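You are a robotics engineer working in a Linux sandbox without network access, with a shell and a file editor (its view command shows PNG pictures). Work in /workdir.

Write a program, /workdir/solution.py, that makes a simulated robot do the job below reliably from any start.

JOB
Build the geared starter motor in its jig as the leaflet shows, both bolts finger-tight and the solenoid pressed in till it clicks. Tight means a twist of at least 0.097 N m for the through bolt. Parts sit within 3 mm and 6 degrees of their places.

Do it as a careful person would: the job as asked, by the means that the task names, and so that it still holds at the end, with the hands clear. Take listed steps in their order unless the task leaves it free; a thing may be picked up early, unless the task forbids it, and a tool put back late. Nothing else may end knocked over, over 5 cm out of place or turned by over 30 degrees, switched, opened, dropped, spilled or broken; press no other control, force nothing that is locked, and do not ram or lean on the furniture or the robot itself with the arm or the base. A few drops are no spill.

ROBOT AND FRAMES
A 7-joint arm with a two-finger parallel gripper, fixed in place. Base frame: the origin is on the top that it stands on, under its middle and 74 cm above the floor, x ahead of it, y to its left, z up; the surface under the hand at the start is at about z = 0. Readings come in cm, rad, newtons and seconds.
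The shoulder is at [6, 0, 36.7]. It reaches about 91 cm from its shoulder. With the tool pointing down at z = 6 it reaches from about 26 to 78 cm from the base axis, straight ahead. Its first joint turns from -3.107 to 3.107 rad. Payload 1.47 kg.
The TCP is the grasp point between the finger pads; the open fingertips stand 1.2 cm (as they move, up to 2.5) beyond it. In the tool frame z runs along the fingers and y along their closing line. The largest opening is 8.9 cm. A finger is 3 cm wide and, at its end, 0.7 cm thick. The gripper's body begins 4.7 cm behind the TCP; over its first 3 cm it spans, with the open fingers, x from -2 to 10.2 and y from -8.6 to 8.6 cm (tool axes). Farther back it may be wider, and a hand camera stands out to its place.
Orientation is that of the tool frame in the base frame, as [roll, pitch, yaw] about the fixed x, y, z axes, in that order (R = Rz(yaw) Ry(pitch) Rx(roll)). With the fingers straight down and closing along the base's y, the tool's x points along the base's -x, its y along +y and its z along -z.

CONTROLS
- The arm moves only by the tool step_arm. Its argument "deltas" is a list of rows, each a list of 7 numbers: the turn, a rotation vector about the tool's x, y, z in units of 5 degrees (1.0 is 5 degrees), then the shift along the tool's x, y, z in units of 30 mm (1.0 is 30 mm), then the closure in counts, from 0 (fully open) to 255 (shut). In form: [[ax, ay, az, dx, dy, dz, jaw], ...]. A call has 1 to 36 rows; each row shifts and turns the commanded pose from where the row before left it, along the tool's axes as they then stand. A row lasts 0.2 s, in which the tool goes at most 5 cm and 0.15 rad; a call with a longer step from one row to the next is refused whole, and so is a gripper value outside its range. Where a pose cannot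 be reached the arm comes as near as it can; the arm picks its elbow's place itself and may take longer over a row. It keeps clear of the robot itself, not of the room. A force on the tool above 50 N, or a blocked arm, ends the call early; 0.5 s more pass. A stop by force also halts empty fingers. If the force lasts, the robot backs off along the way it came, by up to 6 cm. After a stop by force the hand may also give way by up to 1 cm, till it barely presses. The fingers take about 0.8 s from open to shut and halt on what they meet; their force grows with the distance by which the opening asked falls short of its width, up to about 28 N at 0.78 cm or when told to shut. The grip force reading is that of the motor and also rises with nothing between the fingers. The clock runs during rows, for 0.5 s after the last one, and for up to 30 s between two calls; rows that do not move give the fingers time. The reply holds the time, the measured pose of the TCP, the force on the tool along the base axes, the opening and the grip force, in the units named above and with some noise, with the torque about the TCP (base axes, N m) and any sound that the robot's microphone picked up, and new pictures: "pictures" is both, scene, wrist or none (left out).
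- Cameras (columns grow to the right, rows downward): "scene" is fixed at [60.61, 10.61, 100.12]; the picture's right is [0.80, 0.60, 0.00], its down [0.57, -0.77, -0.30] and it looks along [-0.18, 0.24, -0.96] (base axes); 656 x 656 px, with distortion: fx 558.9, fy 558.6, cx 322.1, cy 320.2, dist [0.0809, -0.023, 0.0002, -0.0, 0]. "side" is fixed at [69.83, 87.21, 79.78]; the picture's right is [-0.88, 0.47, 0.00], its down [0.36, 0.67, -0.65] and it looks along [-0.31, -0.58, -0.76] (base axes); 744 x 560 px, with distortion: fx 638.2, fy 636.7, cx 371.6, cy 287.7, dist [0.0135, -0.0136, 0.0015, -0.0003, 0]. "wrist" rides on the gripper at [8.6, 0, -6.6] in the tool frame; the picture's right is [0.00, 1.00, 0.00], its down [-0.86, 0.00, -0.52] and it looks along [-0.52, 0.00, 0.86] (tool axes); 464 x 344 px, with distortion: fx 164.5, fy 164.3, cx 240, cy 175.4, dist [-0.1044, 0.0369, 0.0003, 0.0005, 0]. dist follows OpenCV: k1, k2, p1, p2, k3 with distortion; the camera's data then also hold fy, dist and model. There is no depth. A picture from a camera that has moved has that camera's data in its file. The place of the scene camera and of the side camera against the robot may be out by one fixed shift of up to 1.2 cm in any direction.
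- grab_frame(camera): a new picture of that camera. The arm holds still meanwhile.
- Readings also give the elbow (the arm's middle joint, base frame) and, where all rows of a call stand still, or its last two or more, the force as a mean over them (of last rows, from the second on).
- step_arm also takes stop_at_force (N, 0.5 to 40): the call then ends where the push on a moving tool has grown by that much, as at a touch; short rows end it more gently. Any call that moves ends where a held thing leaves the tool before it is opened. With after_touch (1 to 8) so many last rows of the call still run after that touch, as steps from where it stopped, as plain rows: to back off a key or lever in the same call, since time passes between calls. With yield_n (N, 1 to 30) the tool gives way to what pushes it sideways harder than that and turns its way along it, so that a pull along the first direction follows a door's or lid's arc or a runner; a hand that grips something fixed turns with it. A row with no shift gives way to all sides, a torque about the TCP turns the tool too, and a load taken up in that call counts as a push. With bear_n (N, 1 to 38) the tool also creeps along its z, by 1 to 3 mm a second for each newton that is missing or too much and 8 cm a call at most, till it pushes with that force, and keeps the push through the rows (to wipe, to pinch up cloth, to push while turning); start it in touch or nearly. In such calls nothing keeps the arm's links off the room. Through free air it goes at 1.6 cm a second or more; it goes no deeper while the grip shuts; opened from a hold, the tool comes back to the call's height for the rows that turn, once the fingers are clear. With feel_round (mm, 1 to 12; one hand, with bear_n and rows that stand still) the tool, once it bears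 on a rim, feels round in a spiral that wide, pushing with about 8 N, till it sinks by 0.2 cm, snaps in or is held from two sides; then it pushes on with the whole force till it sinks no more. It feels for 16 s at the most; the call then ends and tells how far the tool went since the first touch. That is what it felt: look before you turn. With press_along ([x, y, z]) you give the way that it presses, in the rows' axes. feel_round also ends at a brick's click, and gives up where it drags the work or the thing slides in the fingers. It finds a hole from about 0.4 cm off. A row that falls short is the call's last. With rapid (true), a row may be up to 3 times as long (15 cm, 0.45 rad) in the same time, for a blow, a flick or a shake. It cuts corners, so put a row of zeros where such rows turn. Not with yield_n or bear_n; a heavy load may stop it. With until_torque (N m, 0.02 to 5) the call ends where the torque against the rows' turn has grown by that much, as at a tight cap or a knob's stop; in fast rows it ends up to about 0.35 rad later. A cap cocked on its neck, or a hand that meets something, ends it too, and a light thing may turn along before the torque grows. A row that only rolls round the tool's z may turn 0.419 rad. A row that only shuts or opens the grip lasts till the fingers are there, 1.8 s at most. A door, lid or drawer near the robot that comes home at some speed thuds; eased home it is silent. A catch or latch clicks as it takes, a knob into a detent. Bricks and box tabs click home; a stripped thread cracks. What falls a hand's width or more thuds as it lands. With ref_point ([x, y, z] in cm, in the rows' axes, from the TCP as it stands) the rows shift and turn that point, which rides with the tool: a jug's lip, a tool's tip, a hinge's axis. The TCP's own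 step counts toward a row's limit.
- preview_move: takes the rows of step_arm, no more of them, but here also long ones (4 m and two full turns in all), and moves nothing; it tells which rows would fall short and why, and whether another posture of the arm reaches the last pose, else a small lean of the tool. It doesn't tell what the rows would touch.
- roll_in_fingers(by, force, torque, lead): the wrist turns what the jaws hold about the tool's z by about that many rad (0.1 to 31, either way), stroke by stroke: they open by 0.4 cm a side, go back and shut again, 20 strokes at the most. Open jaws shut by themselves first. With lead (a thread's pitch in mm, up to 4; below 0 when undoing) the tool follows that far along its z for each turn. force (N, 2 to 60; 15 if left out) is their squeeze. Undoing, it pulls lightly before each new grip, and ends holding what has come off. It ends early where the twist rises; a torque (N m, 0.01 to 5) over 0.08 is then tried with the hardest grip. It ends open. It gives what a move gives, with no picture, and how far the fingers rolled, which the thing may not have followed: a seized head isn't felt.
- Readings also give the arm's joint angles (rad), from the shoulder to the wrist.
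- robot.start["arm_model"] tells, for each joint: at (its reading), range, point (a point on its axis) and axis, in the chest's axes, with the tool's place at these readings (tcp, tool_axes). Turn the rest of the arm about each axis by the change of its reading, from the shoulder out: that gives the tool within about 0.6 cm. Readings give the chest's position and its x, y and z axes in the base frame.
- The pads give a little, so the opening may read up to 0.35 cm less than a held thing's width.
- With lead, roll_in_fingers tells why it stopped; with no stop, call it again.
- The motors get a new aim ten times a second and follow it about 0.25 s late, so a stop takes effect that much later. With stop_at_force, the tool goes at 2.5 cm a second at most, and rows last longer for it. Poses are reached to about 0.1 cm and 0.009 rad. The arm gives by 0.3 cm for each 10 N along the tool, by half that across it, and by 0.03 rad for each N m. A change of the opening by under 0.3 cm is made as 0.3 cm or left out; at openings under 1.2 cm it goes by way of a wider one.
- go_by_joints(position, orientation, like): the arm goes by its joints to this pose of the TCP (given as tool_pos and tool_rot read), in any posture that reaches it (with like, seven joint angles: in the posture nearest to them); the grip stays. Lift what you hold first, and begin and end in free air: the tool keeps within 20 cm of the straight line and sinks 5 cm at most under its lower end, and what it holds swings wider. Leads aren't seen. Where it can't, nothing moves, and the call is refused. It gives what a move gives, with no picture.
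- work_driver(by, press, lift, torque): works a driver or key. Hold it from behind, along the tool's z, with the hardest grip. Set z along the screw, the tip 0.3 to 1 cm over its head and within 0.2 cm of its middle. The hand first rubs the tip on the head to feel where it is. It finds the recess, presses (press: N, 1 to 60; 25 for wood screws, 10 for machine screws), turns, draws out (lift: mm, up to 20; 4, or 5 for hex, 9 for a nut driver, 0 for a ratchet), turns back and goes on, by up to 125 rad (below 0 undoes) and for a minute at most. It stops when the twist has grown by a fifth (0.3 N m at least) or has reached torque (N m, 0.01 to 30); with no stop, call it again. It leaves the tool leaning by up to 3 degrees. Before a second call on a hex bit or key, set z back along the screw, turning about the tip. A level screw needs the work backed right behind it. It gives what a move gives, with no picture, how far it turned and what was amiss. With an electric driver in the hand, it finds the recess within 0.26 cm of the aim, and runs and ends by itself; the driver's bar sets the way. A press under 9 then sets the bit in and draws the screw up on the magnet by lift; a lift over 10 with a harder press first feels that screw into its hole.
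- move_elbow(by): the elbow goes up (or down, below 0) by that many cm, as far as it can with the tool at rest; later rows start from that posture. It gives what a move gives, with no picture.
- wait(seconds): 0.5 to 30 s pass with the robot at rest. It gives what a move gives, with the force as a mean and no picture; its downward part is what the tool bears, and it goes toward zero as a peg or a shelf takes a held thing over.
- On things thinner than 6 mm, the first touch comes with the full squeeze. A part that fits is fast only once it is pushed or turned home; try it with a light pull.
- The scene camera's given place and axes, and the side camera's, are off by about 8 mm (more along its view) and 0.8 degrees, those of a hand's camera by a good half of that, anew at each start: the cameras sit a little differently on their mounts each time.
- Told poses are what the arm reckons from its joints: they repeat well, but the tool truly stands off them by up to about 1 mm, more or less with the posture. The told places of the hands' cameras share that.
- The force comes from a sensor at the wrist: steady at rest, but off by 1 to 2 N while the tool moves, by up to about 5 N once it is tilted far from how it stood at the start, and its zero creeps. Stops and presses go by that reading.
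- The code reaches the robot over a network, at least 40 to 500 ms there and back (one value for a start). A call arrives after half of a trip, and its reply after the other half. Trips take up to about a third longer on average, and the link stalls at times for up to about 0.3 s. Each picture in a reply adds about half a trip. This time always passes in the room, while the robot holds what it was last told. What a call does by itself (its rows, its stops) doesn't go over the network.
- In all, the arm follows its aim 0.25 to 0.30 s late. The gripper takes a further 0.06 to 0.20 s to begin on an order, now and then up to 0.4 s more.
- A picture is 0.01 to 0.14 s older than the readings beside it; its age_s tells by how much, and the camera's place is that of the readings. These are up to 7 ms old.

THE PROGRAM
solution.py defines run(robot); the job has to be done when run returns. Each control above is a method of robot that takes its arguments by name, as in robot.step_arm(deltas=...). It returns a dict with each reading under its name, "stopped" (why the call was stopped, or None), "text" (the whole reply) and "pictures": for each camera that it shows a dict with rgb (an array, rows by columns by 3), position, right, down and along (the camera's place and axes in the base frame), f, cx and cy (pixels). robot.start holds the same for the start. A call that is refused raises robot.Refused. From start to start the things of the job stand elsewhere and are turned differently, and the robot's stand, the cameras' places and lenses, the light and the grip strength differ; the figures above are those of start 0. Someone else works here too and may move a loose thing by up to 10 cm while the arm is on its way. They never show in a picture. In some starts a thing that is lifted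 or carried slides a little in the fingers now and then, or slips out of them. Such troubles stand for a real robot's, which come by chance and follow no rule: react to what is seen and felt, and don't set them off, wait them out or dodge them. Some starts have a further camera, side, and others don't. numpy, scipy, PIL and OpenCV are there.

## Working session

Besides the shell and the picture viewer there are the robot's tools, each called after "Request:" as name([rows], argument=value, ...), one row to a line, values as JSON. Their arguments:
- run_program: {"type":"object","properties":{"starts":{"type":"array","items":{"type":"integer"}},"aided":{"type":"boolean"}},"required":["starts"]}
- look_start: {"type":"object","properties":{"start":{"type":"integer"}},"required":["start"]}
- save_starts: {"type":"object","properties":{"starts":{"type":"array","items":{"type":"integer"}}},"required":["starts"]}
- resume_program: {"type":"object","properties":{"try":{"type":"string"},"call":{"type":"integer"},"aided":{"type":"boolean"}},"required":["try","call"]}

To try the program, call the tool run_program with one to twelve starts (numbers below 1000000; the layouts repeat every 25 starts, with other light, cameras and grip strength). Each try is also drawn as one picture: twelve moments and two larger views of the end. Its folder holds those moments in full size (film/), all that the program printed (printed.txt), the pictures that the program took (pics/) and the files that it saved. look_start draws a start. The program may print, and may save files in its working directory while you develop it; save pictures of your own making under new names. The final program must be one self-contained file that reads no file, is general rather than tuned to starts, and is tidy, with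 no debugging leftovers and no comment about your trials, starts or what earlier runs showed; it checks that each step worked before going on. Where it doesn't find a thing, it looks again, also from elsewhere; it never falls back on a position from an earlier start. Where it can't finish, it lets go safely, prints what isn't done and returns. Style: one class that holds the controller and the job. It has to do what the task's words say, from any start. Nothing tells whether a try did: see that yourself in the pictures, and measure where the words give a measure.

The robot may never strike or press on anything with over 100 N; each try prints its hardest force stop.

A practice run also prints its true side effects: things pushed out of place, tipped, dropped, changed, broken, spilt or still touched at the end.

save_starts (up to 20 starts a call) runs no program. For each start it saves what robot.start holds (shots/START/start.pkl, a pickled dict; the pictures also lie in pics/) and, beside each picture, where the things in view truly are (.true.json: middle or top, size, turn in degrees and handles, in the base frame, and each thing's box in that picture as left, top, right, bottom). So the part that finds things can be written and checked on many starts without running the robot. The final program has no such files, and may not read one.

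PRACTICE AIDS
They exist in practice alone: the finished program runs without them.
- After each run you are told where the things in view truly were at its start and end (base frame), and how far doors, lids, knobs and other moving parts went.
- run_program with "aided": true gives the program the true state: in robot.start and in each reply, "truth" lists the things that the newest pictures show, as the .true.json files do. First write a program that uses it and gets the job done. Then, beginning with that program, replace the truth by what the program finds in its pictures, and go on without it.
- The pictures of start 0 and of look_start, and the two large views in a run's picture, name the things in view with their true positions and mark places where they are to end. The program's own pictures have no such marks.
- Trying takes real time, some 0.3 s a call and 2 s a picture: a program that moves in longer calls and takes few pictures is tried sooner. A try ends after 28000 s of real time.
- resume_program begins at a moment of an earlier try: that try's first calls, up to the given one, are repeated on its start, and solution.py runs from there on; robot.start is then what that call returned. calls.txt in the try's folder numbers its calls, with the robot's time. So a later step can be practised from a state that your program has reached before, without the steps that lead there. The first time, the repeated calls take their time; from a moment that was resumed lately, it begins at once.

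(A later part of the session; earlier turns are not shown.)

```bash
cd /workdir && cat mk.sh && wc -l src/*.py && cat src/1_vision.py
```

```text
#!/bin/bash
cd /workdir; cat src/1_vision.py src/2_job.py > solution.py
if [ "$1" = dev ]; then cat dev/harness.py >> solution.py; [ -n "$2" ] && cat "$2" >> solution.py; fi
python3 -c "import ast;ast.parse(open('/workdir/solution.py').read())"
  701 src/1_vision.py
 1197 src/2_job.py
 1898 total
"""Builds the geared starter motor in its jig, in the order of the leaflet.

Each thing is modelled as a few coloured prisms. The same models serve to find it in a
picture, to fit its pose to the picture's edges and to keep the hand clear of it.
Lengths are in cm, angles in rad, poses are 4 x 4 matrices in the base frame.
"""
import itertools
import re
from collections import Counter, namedtuple
from contextlib import suppress
from functools import lru_cache

import cv2
import numpy as np
from scipy.spatial.transform import Rotation

# ------------------------------------------------------------------------------ poses

UP = np.array([0.0, 0.0, 1.0])


def wrap(angle, period=2 * np.pi):
    return (angle + period / 2) % period - period / 2


def shift(x=0.0, y=0.0, z=0.0):
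    pose = np.eye(4)
    pose[:3, 3] = x, y, z
    return pose


def turn(x=0.0, y=0.0, z=0.0):
    pose = np.eye(4)
    pose[:3, :3] = Rotation.from_rotvec([x, y, z]).as_matrix()
    return pose


def turn_about(point, vector):
    return shift(*point) @ turn(*vector) @ shift(*-np.asarray(point))


def inverse(pose):
    return np.linalg.inv(pose)


def apply(pose, points):
    return np.asarray(points, float) @ pose[:3, :3].T + pose[:3, 3]


def unit(vectors):
    return vectors / np.maximum(np.linalg.norm(vectors, axis=-1, keepdims=True), 1e-9)


def heading(angles):
    return np.stack([np.cos(angles), np.sin(angles), np.zeros_like(angles)], -1)


def swing(a, b):
    """The shortest rotation vector that takes direction a to direction b."""
    axis = np.cross(a, b)
    return unit(axis) * np.arctan2(np.linalg.norm(axis), np.dot(a, b))


def spin_of(pose):
    return Rotation.from_matrix(pose[:3, :3]).as_rotvec()


def between(a, b, share):
    return shift(*share * (b[:3, 3] - a[:3, 3])) @ a @ turn(*share * spin_of(inverse(a) @ b))


def yaw_of(pose):
    return np.arctan2(pose[1, 0], pose[0, 0])


def tilt_of(pose):
    return np.arccos(np.clip(pose[2, 2], -1, 1))


def apart(a, b):
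    """The level distance between two poses."""
    return np.linalg.norm(a[:2, 3] - b[:2, 3])


# ----------------------------------------------------------------------------- models

LIGHT, GREY, STEEL, DARK, BLACK, BRASS, OCHRE, GOLD, COPPER, RUST, BLUE, WOOD = range(12)
BRIGHTNESS = np.array([200, 105, 105, 42, 15, 200, 105, 120, 115, 65, 85, 110])
WALL_COLOUR = {LIGHT: GREY, GREY: GREY, STEEL: DARK, DARK: BLACK, BLACK: BLACK, BRASS: OCHRE,
               OCHRE: OCHRE, GOLD: GOLD, COPPER: RUST, BLUE: DARK}
FACETS = heading(np.arange(24) * np.pi / 12)

Prism = namedtuple('Prism', 'circles low high top wall holes planes reach centre radius')
Model = namedtuple('Model', 'prisms points tangents')
Thing = namedtuple('Thing', 'model pose')


def prism(circles, low, high, colour, holes=(), wall=None):
    """The convex hull of circles (x, y, r), counterclockwise, between two heights.

    Holes are (x, y, r, depth of the chamfer)."""
    circles = np.array(circles, float)
    sides = np.vstack([FACETS, heading(hull_angles(circles))])
    reach = (sides[:, :2] @ circles[:, :2].T + circles[:, 2]).max(1)
    middle = circles[:, :2].mean(0)
    across = (np.linalg.norm(circles[:, :2] - middle, axis=1) + circles[:, 2]).max()
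    return Prism(circles, low, high, colour, WALL_COLOUR[colour] if wall is None else wall,
                 holes, np.vstack([UP, -UP, sides]), np.r_[high, -low, reach],
                 np.r_[middle, (low + high) / 2], np.hypot(across, (high - low) / 2))


def disc(radius, low, high, colour, bore=0.0, chamfer=0.0, at=(0, 0), wall=None):
    holes = [(*at, bore, chamfer)] if bore else ()
    return prism([(*at, radius)], low, high, colour, holes, wall)


def box(x0, x1, y0, y1, low, high, colour, holes=()):
    return prism([(x0, y0, 0), (x1, y0, 0), (x1, y1, 0), (x0, y1, 0)], low, high, colour, holes)


def hull_angles(circles):
    """Directions of the outward normals of the straight sides of a hull of circles."""
    if len(circles) == 1:
        return np.zeros(0)
    step = np.roll(circles, -1, 0) - circles
    return np.arctan2(step[:, 1], step[:, 0]) - np.arccos(-step[:, 2] / np.hypot(*step[:, :2].T))


def outline(circles, height):
    """Rows of (point, tangent) round a hull of circles."""
    def fractions(length):
        count = int(np.ceil(min(length / 0.12, 8 * np.sqrt(length))))
        return (np.arange(count) + 0.5) / max(count, 1)

    def row(circle, angle):
        x, y, r = circle
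        c, s = np.cos(angle), np.sin(angle)
        return x + r * c, y + r * s, height, -s, c, 0

    circles = np.asarray(circles, float)
    if len(circles) == 1:
        return [row(circles[0], 2 * np.pi * f) for f in fractions(2 * np.pi * circles[0, 2])]
    rows, angles = [], hull_angles(circles)
    for i, (a, b) in enumerate(zip(circles, np.roll(circles, -1, 0))):
        arc = (angles[i] - angles[i - 1]) % (2 * np.pi)
        rows += [row(a, angles[i - 1] + arc * f) for f in fractions(arc * a[2] / 2)]
        rows += [row(a + (b - a) * f, angles[i]) for f in fractions(np.hypot(*(b - a)[:2]) / 2)]
    return rows


def model(*prisms):
    rows = []
    for p in prisms:
        rows += outline(p.circles, p.high) + outline(p.circles, p.low)
        for x, y, r, chamfer in p.holes:
            rows += outline([(x, y, r)], p.high - chamfer) + outline([(x, y, r)], p.low + chamfer)
    rows = np.array(rows)
    return Model(prisms, rows[:, :3], rows[:, 3:])


def height_of(shape):
    return shape.points[:, 2].max()


def middle_of(thing):
    return apply(thing.pose, height_of(thing.model) / 2 * UP)


PINS = 1.35 * heading(np.radians([90, 210, 330]))
BOLT_SPAN = 4.0
SOCKET_Y = -5.6
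DECK = 6.0

JIG = model(
    prism([(BOLT_SPAN, 0, 1.0), (0, 0, 3.5), (-BOLT_SPAN, 0, 1.0), (0, SOCKET_Y, 2.3)],
          4.4, DECK, LIGHT,
          [(0, 0, 1.485, 0.23), (0, SOCKET_Y, 0.94, 0.24),
           (BOLT_SPAN, 0, 0.335, 0.25), (-BOLT_SPAN, 0, 0.335, 0.25)]),
    box(-7.82, 7.82, -11.0, 7.45, 0, 0.6, BLUE),
    *[disc(0.8, 0.6, 0.85, LIGHT, at=(x, y), wall=LIGHT)
      for x in (-6.8, 6.8) for y in (-9.97, 6.42)])
SHAFT = model(
    disc(0.5, 0, 1.0, LIGHT), disc(1.2, 1.0, 2.4, GREY), disc(1.44, 2.4, 5.2, STEEL),
    disc(2.18, 5.2, 5.97, STEEL),
    *[disc(0.24, 5.97, 6.95, LIGHT, at=pin[:2], wall=DARK) for pin in PINS])
PLANET = model(disc(0.82, 0, 1.0, BRASS, 0.27, 0.02))
RING = model(disc(2.7, 0, 2.35, LIGHT, 2.22))
SHIELD = model(disc(2.2, 0, 0.16, LIGHT, 0.53, 0.06), disc(2.7, 0.16, 0.4, LIGHT, 0.53),
               disc(1.16, 0.4, 1.4, LIGHT, 0.53, 0.2))
ARMATURE = model(
    disc(0.47, 0, 2.4, LIGHT), disc(1.6, 2.4, 2.9, COPPER), disc(2.0, 2.9, 6.3, GREY),
    disc(1.7, 6.3, 6.8, COPPER), disc(1.1, 6.8, 8.5, COPPER), disc(0.4, 8.5, 9.72, LIGHT))
CASING = model(
    disc(3.1, 0, 6.78, DARK, 2.75), disc(3.1, 6.78, 7.41, LIGHT, 2.75, wall=LIGHT),
    disc(3.1, 7.41, 8.2, DARK, 2.75), disc(2.76, 4.0, 7.62, DARK, 2.09))
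BRUSH_PLATE = model(
    disc(3.08, 0, 0.3, COPPER, 1.16),
    box(1.4, 2.4, -0.6, 0.6, 0.3, 1.3, BRASS), box(-2.4, -1.4, -0.6, 0.6, 0.3, 1.3, BRASS),
    box(-0.6, 0.6, 1.4, 2.4, 0.3, 1.3, BRASS), box(-0.6, 0.6, -2.4, -1.4, 0.3, 1.3, BRASS))
COVER = model(
    disc(3.1, 0, 1.5, LIGHT, 2.75),
    prism([(BOLT_SPAN, 0, 0.9), (0, 0, 3.1), (-BOLT_SPAN, 0, 0.9), (0, 0, 3.1)], 1.5, 2.1, LIGHT,
          [(BOLT_SPAN, 0, 0.35, 0.13), (-BOLT_SPAN, 0, 0.35, 0.13), (0, 0, 0.44, 0.06)]),
    disc(1.17, 2.1, 3.2, LIGHT))
BOLT = model(
    disc(0.3, 0, 11.45, GOLD), disc(0.75, 11.45, 11.6, BRASS),
    prism(0.68 * heading(np.arange(6) * np.pi / 3), 11.6, 12.6, BRASS))
BOLT_HEAD = model(*BOLT.prisms[1:])
SOLENOID = model(
    disc(0.9, 0, 1.5, GREY), disc(2.0, 1.5, 5.45, BRASS), disc(1.9, 5.45, 6.4, DARK),
    *[disc(r, low, high, COPPER, at=(x, 0))
      for x in (-1, 1) for r, low, high in ((0.5, 6.4, 6.85), (0.28, 6.85, 7.58))])

# The racks and the deck's props are given in the jig's frame, the robot's stand in the base frame.
RACKS = model(box(13.9, 20.1, -13.6, 8.6, 0, 5.6, OCHRE), box(24.9, 28.1, -6.1, 4.1, 0, 5.6, OCHRE),
< truncated lines 260-450 >
...emplate(ground[colour], kernel.astype(np.float32),
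                                                         cv2.TM_CCORR)
        scores.append(score)
    return np.array(scores), cell


def colour_search(view, shape, poses, radius, others=(), count=1):
    """The best fits by colour, out of the poses and their level shifts."""
    scores, cell = colour_scores(view, shape, poses, radius, others)
    best, which = scores.max(0), scores.argmax(0)
    steps, size = len(best) // 2, np.ptp(shape.points, axis=0).max()
    fits = []
    for _ in range(count):
        row, column = np.unravel_index(best.argmax(), best.shape)
        move = shift((column - steps) * cell, (row - steps) * cell)
        fits.append(Fit(move @ poses[which[row, column]], float(best[row, column])))
        cv2.circle(best, (int(column), int(row)), int(min(size, 4) / cell), -1, -1)
    return fits


def colour_locate(views, shape, poses, radius, others):
    """Shifts poses with a common middle in space to where they fit all views best by colour.
    Returns the fits, the best first."""
    middle, line = middle_of(Thing(shape, poses[0])), np.linspace(-radius, radius, 21)
    moves = np.stack(np.meshgrid(line, line, line), -1).reshape(-1, 3)
    lowest = np.array([apply(pose, shape.points)[:, 2].min() for pose in poses])
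    total = np.minimum(lowest[:, None] + moves[:, 2] + 0.4, 0).astype(np.float32) / 10
    for view in views:
        scores, cell = colour_scores(view, shape, poses, 1.6 * radius, others)
        sight = middle - view.pose[:3, 3]
        level = (sight + moves) * sight[2] / (sight + moves)[:, 2:] - sight
        steps = scores.shape[1] // 2
        column, row = np.clip(np.round(level[:, :2] / cell).astype(int), -steps, steps).T + steps
        total += scores[:, row, column] / len(views)
    fits = [Fit(shift(*moves[row.argmax()]) @ pose, float(row.max())) for pose, row in zip(poses, total)]
    return sorted(fits, key=lambda fit: -fit.score)


def angle_step(shape):
    """The turn that makes about as much of a difference to any model."""
    return min(2.5 / height_of(shape), 0.4)


def stances(shape, middle, tilts, spins=(0.0,)):
    """Poses of a model round its middle, tilted by the given angles towards all sides."""
    poses = []
    for tilt in tilts:
        count = max(round(2 * np.pi * np.sin(tilt) / angle_step(shape)), 1)
        poses += [shift(*middle) @ turn(z=2 * np.pi * i / count) @ turn(y=tilt) @ turn(z=spin)
                  @ shift(z=-height_of(shape) / 2) for i in range(count) for spin in spins]
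    return poses


def traces(view, shape, centres, known, supports, earlier=None):
    """Points round the centres where the view has the colours of a part, the likeliest first.
    It leaves out what is known, given as sets of points, and what is as in an earlier picture."""
    mask = np.ones(view.image.shape[:2], np.float32)
    if earlier is not None:
        now, then = (cv2.GaussianBlur(image, (0, 0), 1) + 30 for image in (view.image, earlier))
        mask *= np.abs(np.log(now / then)).max(-1) > 0.1
    for points in known:
        cv2.fillConvexPoly(mask, cv2.convexHull(np.int32(project(view, points) + 0.5)), 0)
    view, eye = view._replace(maps=[mask * colour for colour in view.maps]), view.pose[:3, 3]
    fits = [fit for centre in centres for fit in
            colour_search(view, shape, stances(shape, centre + UP, (0, 1.5, np.pi)), 11.5, count=2)]
    points = []
    for fit in sorted(fits, key=lambda fit: -fit.score):
        sight = middle_of(Thing(shape, fit.pose)) - eye
        depth = min(cast(supports, eye, unit(sight[None]))[0][0] - 1, np.linalg.norm(sight))
        point = eye + depth * unit(sight)
        if fit.score > 0.15 and all(np.linalg.norm(point - other) > 4 for other in points):
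            points.append(point)
    return points


def share_in_view(view, thing, others):
    """How much of a thing lies in the picture with nothing else before it."""
    points, eye = apply(thing.pose, thing.model.points[::3]), view.pose[:3, 3]
    cover = cast([*others, *view.hand], eye, unit(points - eye), 0.3)[0]
    return np.mean(in_picture(view, project(view, points)) & (cover > np.linalg.norm(points - eye, axis=1)))


def visible_edges(view, thing, others):
    """The model's edge points that the view shows, their normals in the picture, and
    whether the picture should get darker (1), lighter (-1) or just change (0) along them."""
    shape, pose = thing
    eye = view.pose[:3, 3]
    local_eye = apply(inverse(pose), eye)
    points, tangents = [shape.points], [shape.tangents]
    for p in shape.prisms:
        x, y, r = p.circles[0]
        away = np.hypot(local_eye[0] - x, local_eye[1] - y)
        if len(p.circles) == 1 and away > r + 1:
            angles = (np.arctan2(local_eye[1] - y, local_eye[0] - x)
                      + np.array([-1, 1]) * np.arccos(r / away))
            for height in np.arange(p.low + 0.4, p.high - 0.25, 0.4):
                points.append(r * heading(angles) + (x, y, height))
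                tangents.append([UP, UP])
    points, tangents = apply(pose, np.vstack(points)), np.vstack(tangents) @ pose[:3, :3].T
    distance, rays = np.linalg.norm(points - eye, axis=1), unit(points - eye)
    keep = in_picture(view, project(view, points))
    keep &= cast([thing], eye, rays, -0.04)[0] > distance - 0.4
    keep &= cast([*others, *view.hand], eye, rays, 0.15)[0] > distance
    keep &= points[:, 2] > 0.17
    points, tangents, rays = points[keep], tangents[keep], rays[keep]
    sideways = unit(np.cross(rays, tangents)) * 0.1
    before, after = (cast([thing, *others], eye, unit(points + s * sideways - eye))[1]
                     for s in (-1, 1))
    pixels = project(view, points)
    normals = unit(project(view, points + 0.01 * tangents) - pixels)[:, ::-1] * (1, -1)
    normals *= np.sign(((project(view, points + sideways) - pixels) * normals).sum(1))[:, None]
    contrast = np.log(BRIGHTNESS[before] / BRIGHTNESS[after])
    polarity = np.where(np.abs(contrast) > 0.5, np.sign(contrast), 0)
    for p in shape.prisms:
        for x, y, r, chamfer in p.holes:
            if chamfer > 0.05:
                outward = points - apply(pose, (x, y, p.high - chamfer))
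                on_hole = np.linalg.norm(outward, axis=1) < r + 0.001
                polarity[on_hole] = -np.sign((outward * sideways).sum(1))[on_hole]
    keep = (before != after) | (polarity != 0)
    return points[keep], normals[keep], polarity[keep]


def edge_strength(difference, polarity):
    size = np.sqrt((difference ** 2).mean(-1))
    return size * (difference.sum(-1) * polarity >= 0)


def edge_scan(view, thing, others, moves):
    """The pose, out of the given moves of the thing, whose outline lies best on edges."""
    points, normals, polarity = visible_edges(view, thing, others)
    if len(points) < 6:
        return thing.pose
    pixels = project(view, np.array([apply(move, points) for move in moves]))
    strength = edge_strength(sample(view.image, pixels - normals)
                             - sample(view.image, pixels + normals), polarity)
    return moves[(strength / (strength + 25)).sum(1).argmax()] @ thing.pose


def match_edges(view, thing, others, span):
    """Looks for each visible model edge within span pixels along its normal."""
    points, normals, polarity = visible_edges(view, thing, others)
    if not len(points):
        return Match(points, normals, normals, polarity, 0)
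    offsets = np.arange(-span - 0.75, span + 0.76, 0.25)
    pixels = project(view, points)
    profile = sample(view.image, pixels[:, None] + offsets[:, None] * normals[:, None],
                     cv2.INTER_CUBIC)
    strength = edge_strength(profile[:, :-6] - profile[:, 6:], polarity[:, None])
    left, middle, right = strength[:, :-2], strength[:, 1:-1], strength[:, 2:]
    offsets = offsets[4:-4]
    peaks = middle * ((middle >= left) & (middle >= right))
    at = np.arange(len(points)), (peaks * np.exp(-(offsets / span) ** 2)).argmax(1)
    bend = np.minimum(left[at] - 2 * middle[at] + right[at], -1e-6)
    offset = offsets[at[1]] + 0.125 * np.clip((left[at] - right[at]) / bend, -1, 1)
    ok = peaks[at] > 8
    found = pixels + offset[:, None] * normals
    return Match(points[ok], found[ok], normals[ok], polarity[ok], len(points))


def misfit(view, match, move, bloom):
    """Pixels from the moved model edges to the found ones; bright areas bloom a little."""
    error = project(view, apply(move, match.points)) - match.found
    return (error * match.normals).sum(1) + bloom * match.polarity


def robust_solve(residuals, x, sigmas, scale):
    """Gauss-Newton steps with Cauchy weights and a prior round zero; sigma 0 fixes a value."""
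    x, free = x.copy(), np.flatnonzero(sigmas)
    prior = 1 / sigmas[free] ** 2
    base = residuals(x)
    jacobian = np.stack([(residuals(x + 1e-4 * np.eye(len(x))[i]) - base) / 1e-4 for i in free], 1)
    step = np.zeros(len(free))
    for _ in range(5):
        weights = 1 / (scale ** 2 + (base + jacobian @ step) ** 2) / 4
        step = -np.linalg.solve((jacobian.T * weights) @ jacobian + np.diag(prior),
                                (jacobian.T * weights) @ base + prior * x[free])
    x[free] += step
    return x


def fit_pose(views, thing, others, sigmas, spans=(3, 2, 1.5, 1.5), frame=None):
    """Fits a pose to the edges in the views. Sigmas tell how far it may be off, along and
    about the axes of the frame. The score is the share of its visible edges that are there."""
    if frame is None:
        frame = shift(*middle_of(thing))

    def move(x):
        return frame @ shift(*x[:3]) @ turn(*x[3:6]) @ inverse(frame)

    x, score = np.zeros(7), 0.0
    for span in spans:
        moved, back = Thing(thing.model, move(x) @ thing.pose), inverse(move(x))
        matches = [match_edges(view, moved, others, span) for view in views]
        if sum(len(match.points) for match in matches) < 8:
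            return Fit(thing.pose, 0.0)

        def residuals(y):
            return np.concatenate([misfit(view, match, move(y) @ back, y[6])
                                   for view, match in zip(views, matches)])

        x = robust_solve(residuals, x, np.r_[sigmas, 0.1], span / 4)
        score = np.sum(np.abs(residuals(x)) < 0.9) / sum(match.expected for match in matches)
    return Fit(move(x) @ thing.pose, float(score))


def scan_level(view, thing, others, radius):
    """Edge scan over level shifts."""
    pixel = np.linalg.norm(thing.pose[:3, 3] - view.pose[:3, 3]) / view.focal[0]
    line = np.linspace(-radius, radius, 2 * min(int(radius / pixel) + 1, 12) + 1)
    return edge_scan(view, thing, others, [shift(x, y) for x in line for y in line])


def scan_yaw(view, thing, others, period):
    """The turn of a thing about its own axis that puts most of its edges on edges."""
    def strength(pose):
        points, normals, polarity = visible_edges(view, Thing(thing.model, pose), others)
        if not len(points):
            return 0.0
        pixels = project(view, points)[None]
        value = edge_strength(sample(view.image, pixels - normals)
                              - sample(view.image, pixels + normals), polarity)
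        return np.mean(value / (value + 25))

    return max((thing.pose @ turn(z=a) for a in np.arange(0, period, 0.09)), key=strength)


def find_any_way_up(views, shape, period, point, guesses, others):
    """The pose of a part near a point, however it lies, from views from several sides;
    None if it is not there. The guesses are tried by their edges alone."""
    def refined(fit):
        for step in angle_step(shape) * np.array([0.5, 0.3, 0.15]):
            middle, angles = middle_of(Thing(shape, fit.pose)), (0, -step, step)
            poses = [turn_about(middle, fit.pose[:3, :3] @ vector) @ fit.pose
                     for vector in itertools.product(angles, angles, angles if period else [0])]
            fit = colour_locate(views, shape, poses, 0.8, others)[0]
        return fit

    def likeliest(tilts, count):
        poses = stances(shape, centre, tilts, np.arange(0, max(period, 0.1), 0.53))
        fits = []
        for fit in colour_locate(views, shape, poses, 2.0, others):
            if all(fit.pose[:3, 2] @ other.pose[:3, 2] < 0.85 for other in fits):
                fits.append(fit)
        return fits[:count]

    rough = max((colour_locate(views, shape, stances(shape, point + up * UP, (0, 1.0, 1.6, np.pi)),
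                               3.0, others)[0] for up in (-3, 0, 3, 6) if point[2] + up > -1),
                key=lambda fit: fit.score)
    centre = middle_of(Thing(shape, rough.pose))
    tilts = np.linspace(0, np.pi, 2 * round(np.pi / 2 / angle_step(shape)) + 1)
    leads = [(refined(lead), True) for lead in likeliest(tilts, 5)]
    if shape is PLANET:
        # It is too small to show its tilt well, so flat and on edge are tried as they are.
        leads += [(lead, False) for tilt in (0, np.pi / 2) for lead in likeliest([tilt], 8)]
    for pose, view in itertools.product(guesses, views):
        pose = scan_level(view, Thing(shape, pose), others, 2.2)
        pose = scan_yaw(view, Thing(shape, pose), others, period) if period else pose
        leads.append((Fit(pose, 0.36), True))
    best = Fit(None, 0.0)
    for lead, may_tilt in leads:
        sigmas = [0.4, 0.4, 0.4, 0.2 * may_tilt, 0.2 * may_tilt, 0.2]
        fit = fit_pose(views, Thing(shape, lead.pose), others, sigmas, (4, 3, 3, 2, 1.5, 1.5))
        score = fit.score ** 2 * lead.score * (1.0 if may_tilt else 1.5)
        above_bench = apply(fit.pose, shape.points)[:, 2].min() > -0.4
        if fit.score > 0.45 and fit.score * lead.score > 0.2 and above_bench and score > best.score:
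            best = Fit(fit.pose, score)
    return best.pose


def calibrate(views, jig, others):
    """The error of the hand camera's mount and the jig's pose, from views of the jig.

    Each view comes with the jig's pose as it appears in that view alone."""
    def mount(x):
        return shift(*x[:3]) @ turn(*x[3:6])

    def place(x):
        return shift(*x[6:8]) @ jig @ turn(z=x[8])

    def corrected(view, x):
        return view._replace(pose=view.pose @ mount(x))

    x = np.zeros(10)
    sigmas = np.array([0.6, 0.6, 0.6, 0.012, 0.012, 0.012, 3, 3, 0.1, 0.2])
    matches = [(match_edges(view, Thing(JIG, seen), others, 2), seen) for view, seen in views]
    for span in (8, 3, 2, 1.5, 1.5):
        def residuals(y):
            return np.concatenate([misfit(corrected(view, y), match, place(y) @ inverse(seen), y[9])
                                   for (view, _), (match, seen) in zip(views, matches)])

        x = robust_solve(residuals, x, sigmas, span / 4)
        error = np.median(np.abs(residuals(x)))
        matches = [(match_edges(corrected(view, x), Thing(JIG, place(x)), others, min(span, 3)),
                    place(x)) for view, _ in views]
    return mount(x), place(x), error
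```

```bash
cd /workdir && cat dev/t_ins.py dev/t1.py && cat dev/x_drop2.py && ls dev && ls
```

```text
# replays the inspect calls of runs offline: t_ins.py [run:call ...]
from t1 import *
import re
cv2.setNumThreads(1)
from multiprocessing import Pool
np.set_printoptions(precision=2,suppress=True)
def cases(pat):
    for dd in sorted(glob.glob(f'/workdir/runs/{pat}*')):
        part=None
        for l in open(dd+'/printed.txt'):
            if m:=re.match('== search (.*) after',l): part=m[1]
            if (m:=re.match(r'!! INSPECT (\d+) (\w+)',l)) and m[2]!='False': yield dd.split('/')[-1],int(m[1]),part
def job(c,verbose=False):
    run,n,part=c;d=load(run);b=builder(d,n);P=PARTS[part];ns=sorted(k for k in d['pics'] if k<=n)[-3:];views=[getview(d,k) for k in ns if d['pics'][k]['wrist']]
    T=[t for k in ns for t in d['pics'][k]['truth'] if part.startswith(t['name'])];t=min(T,key=lambda t:np.linalg.norm(b.tool[:2,3]-t['centre'][:2]))
    point=np.array(t['centre'])+np.random.default_rng(n).normal(0,.5,3);b.look_at=lambda *a,**k:views.pop(0) if views else None;t0=time.time()
    if not b.inspect(P,point): return c,'none'
    pose=b.jig@b.built[part] if part in b.built else b.loose[-1].pose
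    e=np.linalg.norm(middle_of(Thing(P.model,pose))-t['centre']);a=np.degrees(lie_of(P,pose));tt=np.degrees(lie_of(P,turn(x=np.radians(t['tilt']))))
    return c,None if e<.3 and abs(a-tt)<4 else f'err {e:.2f} tilt {a:.0f}/{tt:.0f}'
if __name__=='__main__':
    C=[c for p in ('021','022','023') for c in cases(p) if len(sys.argv)<2 or any(a in c[2] or a==f'{c[0]}:{c[1]}' for a in sys.argv[1:])]
    if len(C)==1:
        f=fit_pose;import show
        def g(*a,**k):
            r=f(*a,**k);print(middle_of(a[1]),round(np.degrees(tilt_of(a[1].pose))),'->',middle_of(Thing(a[1].model,r.pose)),round(np.degrees(tilt_of(r.pose))),round(r.score,2),round(sys._getframe(1).f_locals.get('lead',Fit(0,0)).score,2));return r
        find_any_way_up.__globals__['fit_pose']=g;print(job(C[0]))
    else: print(len(C),*[r for r in Pool(2).map(job,C,1) if r[1]],sep='\n')
from show import *
import time
def builder(d,n):
    b=StarterBuilder.__new__(StarterBuilder);s=dict(d['states'].get(n) or d['pics'][n]['state'])
    b.held=PARTS.get(s.pop('held'));b.loose=[Sighting(MOD[x[0]],*x[1:]) for x in s.pop('loose')]
    b.fixed=[Thing(m,p) for m,p in zip((STAND,RACKS,LEAFLET),s.pop('fixed'))];h=s.pop('hold',None);b.hold=h and Grip(*h);b.hints=[Thing(MOD[x[0]],x[1]) for x in s.pop('hints',[])];b.tried_grasps=[];b.__dict__.update(s);return b
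def nm(m): return next(k for k,v in MOD.items() if v is m)
if __name__=='__main__':
  np.set_printoptions(precision=2,suppress=True)
  for run,n in (('017_start4',69),('017_start2',80),('017_start2',78)):
    d=load(run);v=getview(d,n);b=builder(d,n);t=time.time();k=len(b.loose)
    if not v.hand: seen=b.spot_jig(v,[b.jig],5);v=v._replace(pose=b.jig@inverse(seen)@v.pose);b.survey(v)
    else: b.review(v,b.tool)
    print(run,[(nm(s.model),s.pose[:3,3],round(s.score,2)) for s in b.loose[k:]],time.time()-t)
    for s in b.loose[k:]:
        t=time.time()
        try: print(polar(b.plan_grasp(PARTS['planet gear 3' if '4' in run else 'planet gear 2'],s)),time.time()-t)
        except Trouble as e: print(e,time.time()-t)
  d=load('017_start9')
  for n,p in ((39,1),(141,3)):
    b=builder(d,n);P=PARTS[f'planet gear {p}'];t=time.time();s,g=b.choose(P);ih=inverse(g)@s.pose;print(polar(g),polar(b.jig@b.plan_place(P,ih)@inverse(ih)),time.time()-t)

# dev only: lets go of some parts in the carry, to practise the recovery
_P = dict(default=0.35)
class _Dropper:
    def __init__(s, r, b): s.r = r; s.b = b; s.start = r.start; s.Refused = r.Refused; s.rng = None; s.plan = {}
    def __getattr__(s, n): return getattr(s.r, n)
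    def step_arm(s, deltas, **k):
        b = s.b
        if b.held and not k and len(deltas) > 3 and b.held.name not in s.plan and _G.get('placing'):
            s.rng = s.rng or np.random.default_rng(int(abs(b.jig[0, 3]) * 1e4))
            s.plan[b.held.name] = 1
            if s.rng.random() < _P.get(b.held.name.rstrip(' 123'), _P['default']):
                i = int(s.rng.integers(0, len(deltas))); jaw = jaw_for(b.opening + 2.5)
                print('!! DROPPING', b.held.name, 'call', _G['n'] + 1, 'row', i, 'of', len(deltas))
                s.r.step_arm(deltas=[r if j < i else r[:6] + [jaw] for j, r in enumerate(deltas)][:i + 3] + [[0] * 6 + [jaw]] * 2)
                o = s.r.step_arm(deltas=[[0] * 6 + [255]] * 2); o['stopped'] = 'left'
                return o
        return s.r.step_arm(deltas=deltas, **k)
_wrapm('place', before=lambda *a: _G.update(placing=1)); _wrapm('pick', before=lambda *a: _G.update(placing=0))
def _main(b):
    b.robot = _Dropper(b.robot, b); b.work()
a.png
any.pkl
base.py
c7.pkl
c7b.pkl
cal0.py
cal1.py
cal2.py
cal3.py
col.py
drops.py
ed.py
harness.py
leaf.png
lib.py
m1.png
m2.py
m3.py
m4.py
m5.py
m7.pkl
m_drop.py
mkres.py
mont.py
seg.sh
show.py
slips.py
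sum.sh
t1.py
t_any.py
t_hand.py
t_ins.py
t_jig.py
t_pl.py
t_pl2.py
t_plan.py
t_scene.py
t_tip.py
t_tip2.py
t_tr.py
x.py
x_drop.py
x_drop2.py
x_noise.py
yaws.py
dev
mk.sh
pics
runs
shots
solution.py
src
src_019
start0
```

```bash
cd /workdir && sed -n 215,420p src/1_vision.py
```

```text
RACKS = model(box(13.9, 20.1, -13.6, 8.6, 0, 5.6, OCHRE), box(24.9, 28.1, -6.1, 4.1, 0, 5.6, OCHRE),
              disc(2.4, 0.6, 4.2, GREY, 1.7), box(-3.0, 3.0, -4.3, -2.0, 0.6, 4.2, BLUE))
STAND = model(box(-13.5, 14.3, -13.5, 21.5, 5.0, 10.2, DARK), disc(12.0, 0, 5.0, DARK),
              disc(6.0, 10.2, 30.0, LIGHT, at=(6, 0)))
LEAFLET = model(box(-21, 21, 0.3, 29.7, -0.1, 0, LIGHT))
LEAFLET_SLOPE = np.radians(63)


def fingertip(opening):
    """How far the fingertips stand beyond the TCP; the fingers swing on 5.5 cm links."""
    return np.sqrt(5.5 ** 2 - (opening / 2 - 0.89) ** 2) - 3.0


def hand_prisms(opening):
    """The fingers, knuckles and palm in the tool frame."""
    tip, half = fingertip(opening), opening / 2
    prisms = [box(-2, 2, -5, 5, -7.7, -4.7, LIGHT)]
    for inner, outer, low, high in ((0, 0.75, 3.7, 0), (0.2, 2.2, 5.0, 3.7), (0.2, 4.1, 8.5, 5.0)):
        for side in (-1, 1):
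            y0, y1 = sorted((side * (half + inner), side * (half + outer)))
            prisms.append(box(-1.55, 1.55, y0, y1, tip - low, tip - high, BLACK))
    return prisms


@lru_cache(64)
def hand_model(opening):
    """The hand with its camera and the wrist, and points on their outside, in the tool frame."""
    prisms = hand_prisms(opening) + [
        box(-3.8, 3.8, -5.2, 5.2, -15, -7.7, LIGHT), disc(4.8, -29, -15, LIGHT),
        box(3.8, 11.0, -2.2, 2.2, -12, -5.6, BLACK), box(-6.3, -2, -2.3, 2.3, -13, -7.7, BLACK)]
    points = []
    for p in prisms:
        stride, rise = (1, 0.7) if p.high > 0 else (3, 2.5)
        for height in np.linspace(p.low, p.high, 2 + int((p.high - p.low) / rise)):
            points += [row[:3] for row in outline(p.circles, height)[::stride]]
            points += [(x, y, height) for x, y, _ in p.circles]
    return Model(prisms, np.array(points), None)


def clearance(points, things, limit=3.0):
    """The least distance from the points to the things, up to a limit; negative inside."""
    least = limit
    for shape, pose in things:
        local = apply(inverse(pose), points)
        for p in shape.prisms:
            near = local[np.linalg.norm(local - p.centre, axis=1) < p.radius + limit]
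            if len(near):
                least = min(least, (near @ p.planes.T - p.reach).max(1).min())
    return least


def points_of(things, stride=1):
    return np.vstack([apply(pose, shape.points[::stride]) for shape, pose in things])


def room_round(movers, things, limit):
    """The least gap between what moves and the things or the bench, up to a limit."""
    points = points_of(movers)
    return min(clearance(points, things, limit), clearance(points_of(things, 3), movers, limit),
               max(10 * points[:, 2].min(), -1.0))


def cast(things, origin, rays, grow=0.0):
    """Distance and colour of what each unit ray meets first; inf and WOOD for none."""
    depth, colour = np.full(len(rays), np.inf), np.full(len(rays), WOOD)
    for shape, pose in things:
        eye, local = apply(inverse(pose), origin), rays @ pose[:3, :3]
        for p in shape.prisms:
            towards = p.centre - eye
            index = np.flatnonzero(towards @ towards - (local @ towards) ** 2
                                   < (p.radius + 2 * abs(grow)) ** 2)
            if not len(index):
                continue
            d = local[index]
            rate = d @ p.planes.T + 1e-12
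            t = (p.reach + grow - p.planes @ eye) / rate
            entries = np.where(rate < 0, t, -np.inf)
            enter, leave = entries.max(1), np.where(rate > 0, t, np.inf).min(1)
            lit = (p.planes @ pose[2, :3])[entries.argmax(1)] > 0.6
            for x, y, r, _ in p.holes:
                offset = eye[:2] - (x, y)
                inside = np.linalg.norm(offset + enter[:, None] * d[:, :2], axis=1) < r - grow
                a, b = (d[:, :2] ** 2).sum(1) + 1e-12, d[:, :2] @ offset
                root = np.sqrt(np.maximum(b * b - a * (offset @ offset - (r - grow) ** 2), 0))
                enter = np.where(inside, (root - b) / a, enter)
                lit &= ~inside
            hit = (enter < leave) & (enter > 0) & (enter < depth[index])
            depth[index[hit]] = enter[hit]
            colour[index[hit]] = np.where(lit[hit], p.top, p.wall)
    return depth, colour


# ----------------------------------------------------------------------------- vision

View = namedtuple('View', 'pose focal centre dist image maps hand')
Match = namedtuple('Match', 'points found normals polarity expected')
Fit = namedtuple('Fit', 'pose score')


def colour_maps(image):
    """For each model colour, how well each pixel agrees with it (0 to 1)."""
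    def ramp(value, zero, one):
        return np.clip((value - zero) / (one - zero), 0, 1)

    red, green, blue = cv2.split(cv2.GaussianBlur(image, (0, 0), 0.6))
    a, b = np.log((red + 10) / (green + 10)), np.log((blue + 10) / (green + 10))
    warmth, yellow = a - b, -a - b
    neutral = ramp(warmth, 0.30, 0.20) * ramp(warmth, -0.24, -0.14)
    black = ramp(np.maximum(red, blue), 70, 45)
    brass = ramp(yellow, 0.13, 0.26)
    copper = ramp(a, 0.33, 0.43) * ramp(yellow, 0.25, 0.1)
    maps = {LIGHT: neutral * ramp(green, 100, 145), GREY: neutral * ramp(green, 25, 55),
            STEEL: neutral * ramp(green, 35, 55) * ramp(green, 180, 150),
            DARK: np.maximum(black, neutral * ramp(green, 130, 90)), BLACK: black,
            BRASS: brass * ramp(green, 90, 130), OCHRE: brass, GOLD: ramp(yellow, 0.16, 0.48),
            COPPER: copper, RUST: copper, BLUE: ramp(warmth, -0.06, -0.16)}
    return [maps[colour].astype(np.float32) for colour in range(WOOD)]


def make_view(picture, mount=np.eye(4), hand=()):
    """A picture with its camera's pose, corrected by the error of the mount."""
    pose = shift(*picture['position'])
    axes = np.array([picture['right'], picture['down'], picture['along']]).T
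    pose[:3, :3] = Rotation.from_matrix(axes).as_matrix()
    image = np.asarray(picture['rgb'], np.float32)
    return View(pose @ mount, np.array([picture['f'], picture.get('fy', picture['f'])]),
                np.array([picture['cx'], picture['cy']]), picture.get('dist', np.zeros(5)),
                image, colour_maps(image), list(hand))


def project(view, points):
    local = (points - view.pose[:3, 3]) @ view.pose[:3, :3]
    depth = np.maximum(local[..., 2], 0.1)
    x, y = np.clip(local[..., 0] / depth, -1.9, 1.9), np.clip(local[..., 1] / depth, -1.9, 1.9)
    k1, k2, p1, p2, k3 = view.dist
    limit = 1.5 * np.sum((view.centre / view.focal) ** 2)
    r2 = np.minimum(x * x + y * y, limit)
    gain = 1 + r2 * (k1 + r2 * (k2 + r2 * k3))
    bent = np.stack([x * gain + 2 * p1 * x * y + p2 * (r2 + 2 * x * x),
                     y * gain + 2 * p2 * x * y + p1 * (r2 + 2 * y * y)], -1)
    return bent * view.focal + view.centre


def in_picture(view, pixels, margin=3):
    size = np.array(view.image.shape[1::-1])
    return ((pixels > margin) & (pixels < size - 1 - margin)).all(-1)


def sample(image, pixels, method=cv2.INTER_LINEAR):
    return cv2.remap(image, pixels.astype(np.float32), None, method,
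                     borderMode=cv2.BORDER_REPLICATE)


def colour_scores(view, shape, poses, radius, others):
    """Slides a drawing of the model, in each of the poses, over a level square.

    Returns the scores by pose, row and column, and the step between the rows and the columns.
    What the hand or other things hide counts as unknown."""
    eye, nothing = view.pose[:3, 3], (np.zeros((len(poses), 1, 1), np.float32), 1.0)
    middle = apply(poses[0], (shape.points.min(0) + shape.points.max(0)) / 2)
    size = np.ptp(shape.points, axis=0).max()
    cell = max(1.2 * np.linalg.norm(middle - eye) / view.focal[0], size / 50)
    halo = int(np.ceil(max(0.5, size / 20) / cell))
    rays = np.vstack([apply(pose, shape.points[::3]) for pose in poses]) - eye
    if rays[:, 2].max() > -1:
        return nothing
    shadow = eye + rays * ((middle[2] - eye[2]) / rays[:, 2:])
    half = int(np.abs(shadow - middle).max() / cell) + halo + 2
    steps = int(radius / cell)
    if half > 150:
        return nothing
    line = np.arange(-half - steps, half + steps + 1) * cell
    plane = middle + np.stack([*np.meshgrid(line, line), np.zeros((len(line),) * 2)], -1)
    pixels, rays = project(view, plane), unit(plane - eye)
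    cover = cast([*others, *view.hand], eye, rays.reshape(-1, 3), 0.1)[0].reshape(plane.shape[:2])
    seen = in_picture(view, pixels, 0) & (cover > np.linalg.norm(plane - eye, axis=-1))
    if not seen.any():
        return nothing
    ground = [np.where(seen, sample(m, pixels), np.float32(0.35)) for m in view.maps]
    inner = rays[steps:len(line) - steps, steps:len(line) - steps]
    scores = []
    for pose in poses:
        drawing = cast([Thing(shape, pose)], eye, inner.reshape(-1, 3))[1].reshape(inner.shape[:2])
        areas = np.bincount(drawing.ravel(), minlength=WOOD + 1)[:WOOD]
        weights = areas ** 0.7 * np.where(np.arange(WOOD) == GREY, 0.4, 1)
        weights /= max(weights.sum(), 1e-9)
        body = (drawing != WOOD).astype(np.float32)
        rim = cv2.dilate(body, np.ones((2 * halo + 1,) * 2)) - body
        score = np.zeros((2 * steps + 1,) * 2, np.float32)
        for colour in np.flatnonzero(areas):
            kernel = (drawing == colour) / areas[colour] - 0.6 * rim / max(rim.sum(), 1)
            score += weights[colour] * cv2.matchTemplate(ground[colour], kernel.astype(np.float32),
                                                         cv2.TM_CCORR)
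        scores.append(score)
    return np.array(scores), cell


def colour_search(view, shape, poses, radius, others=(), count=1):
    """The best fits by colour, out of the poses and their level shifts."""
    scores, cell = colour_scores(view, shape, poses, radius, others)
    best, which = scores.max(0), scores.argmax(0)
    steps, size = len(best) // 2, np.ptp(shape.points, axis=0).max()
    fits = []
    for _ in range(count):
        row, column = np.unravel_index(best.argmax(), best.shape)
        move = shift((column - steps) * cell, (row - steps) * cell)
```

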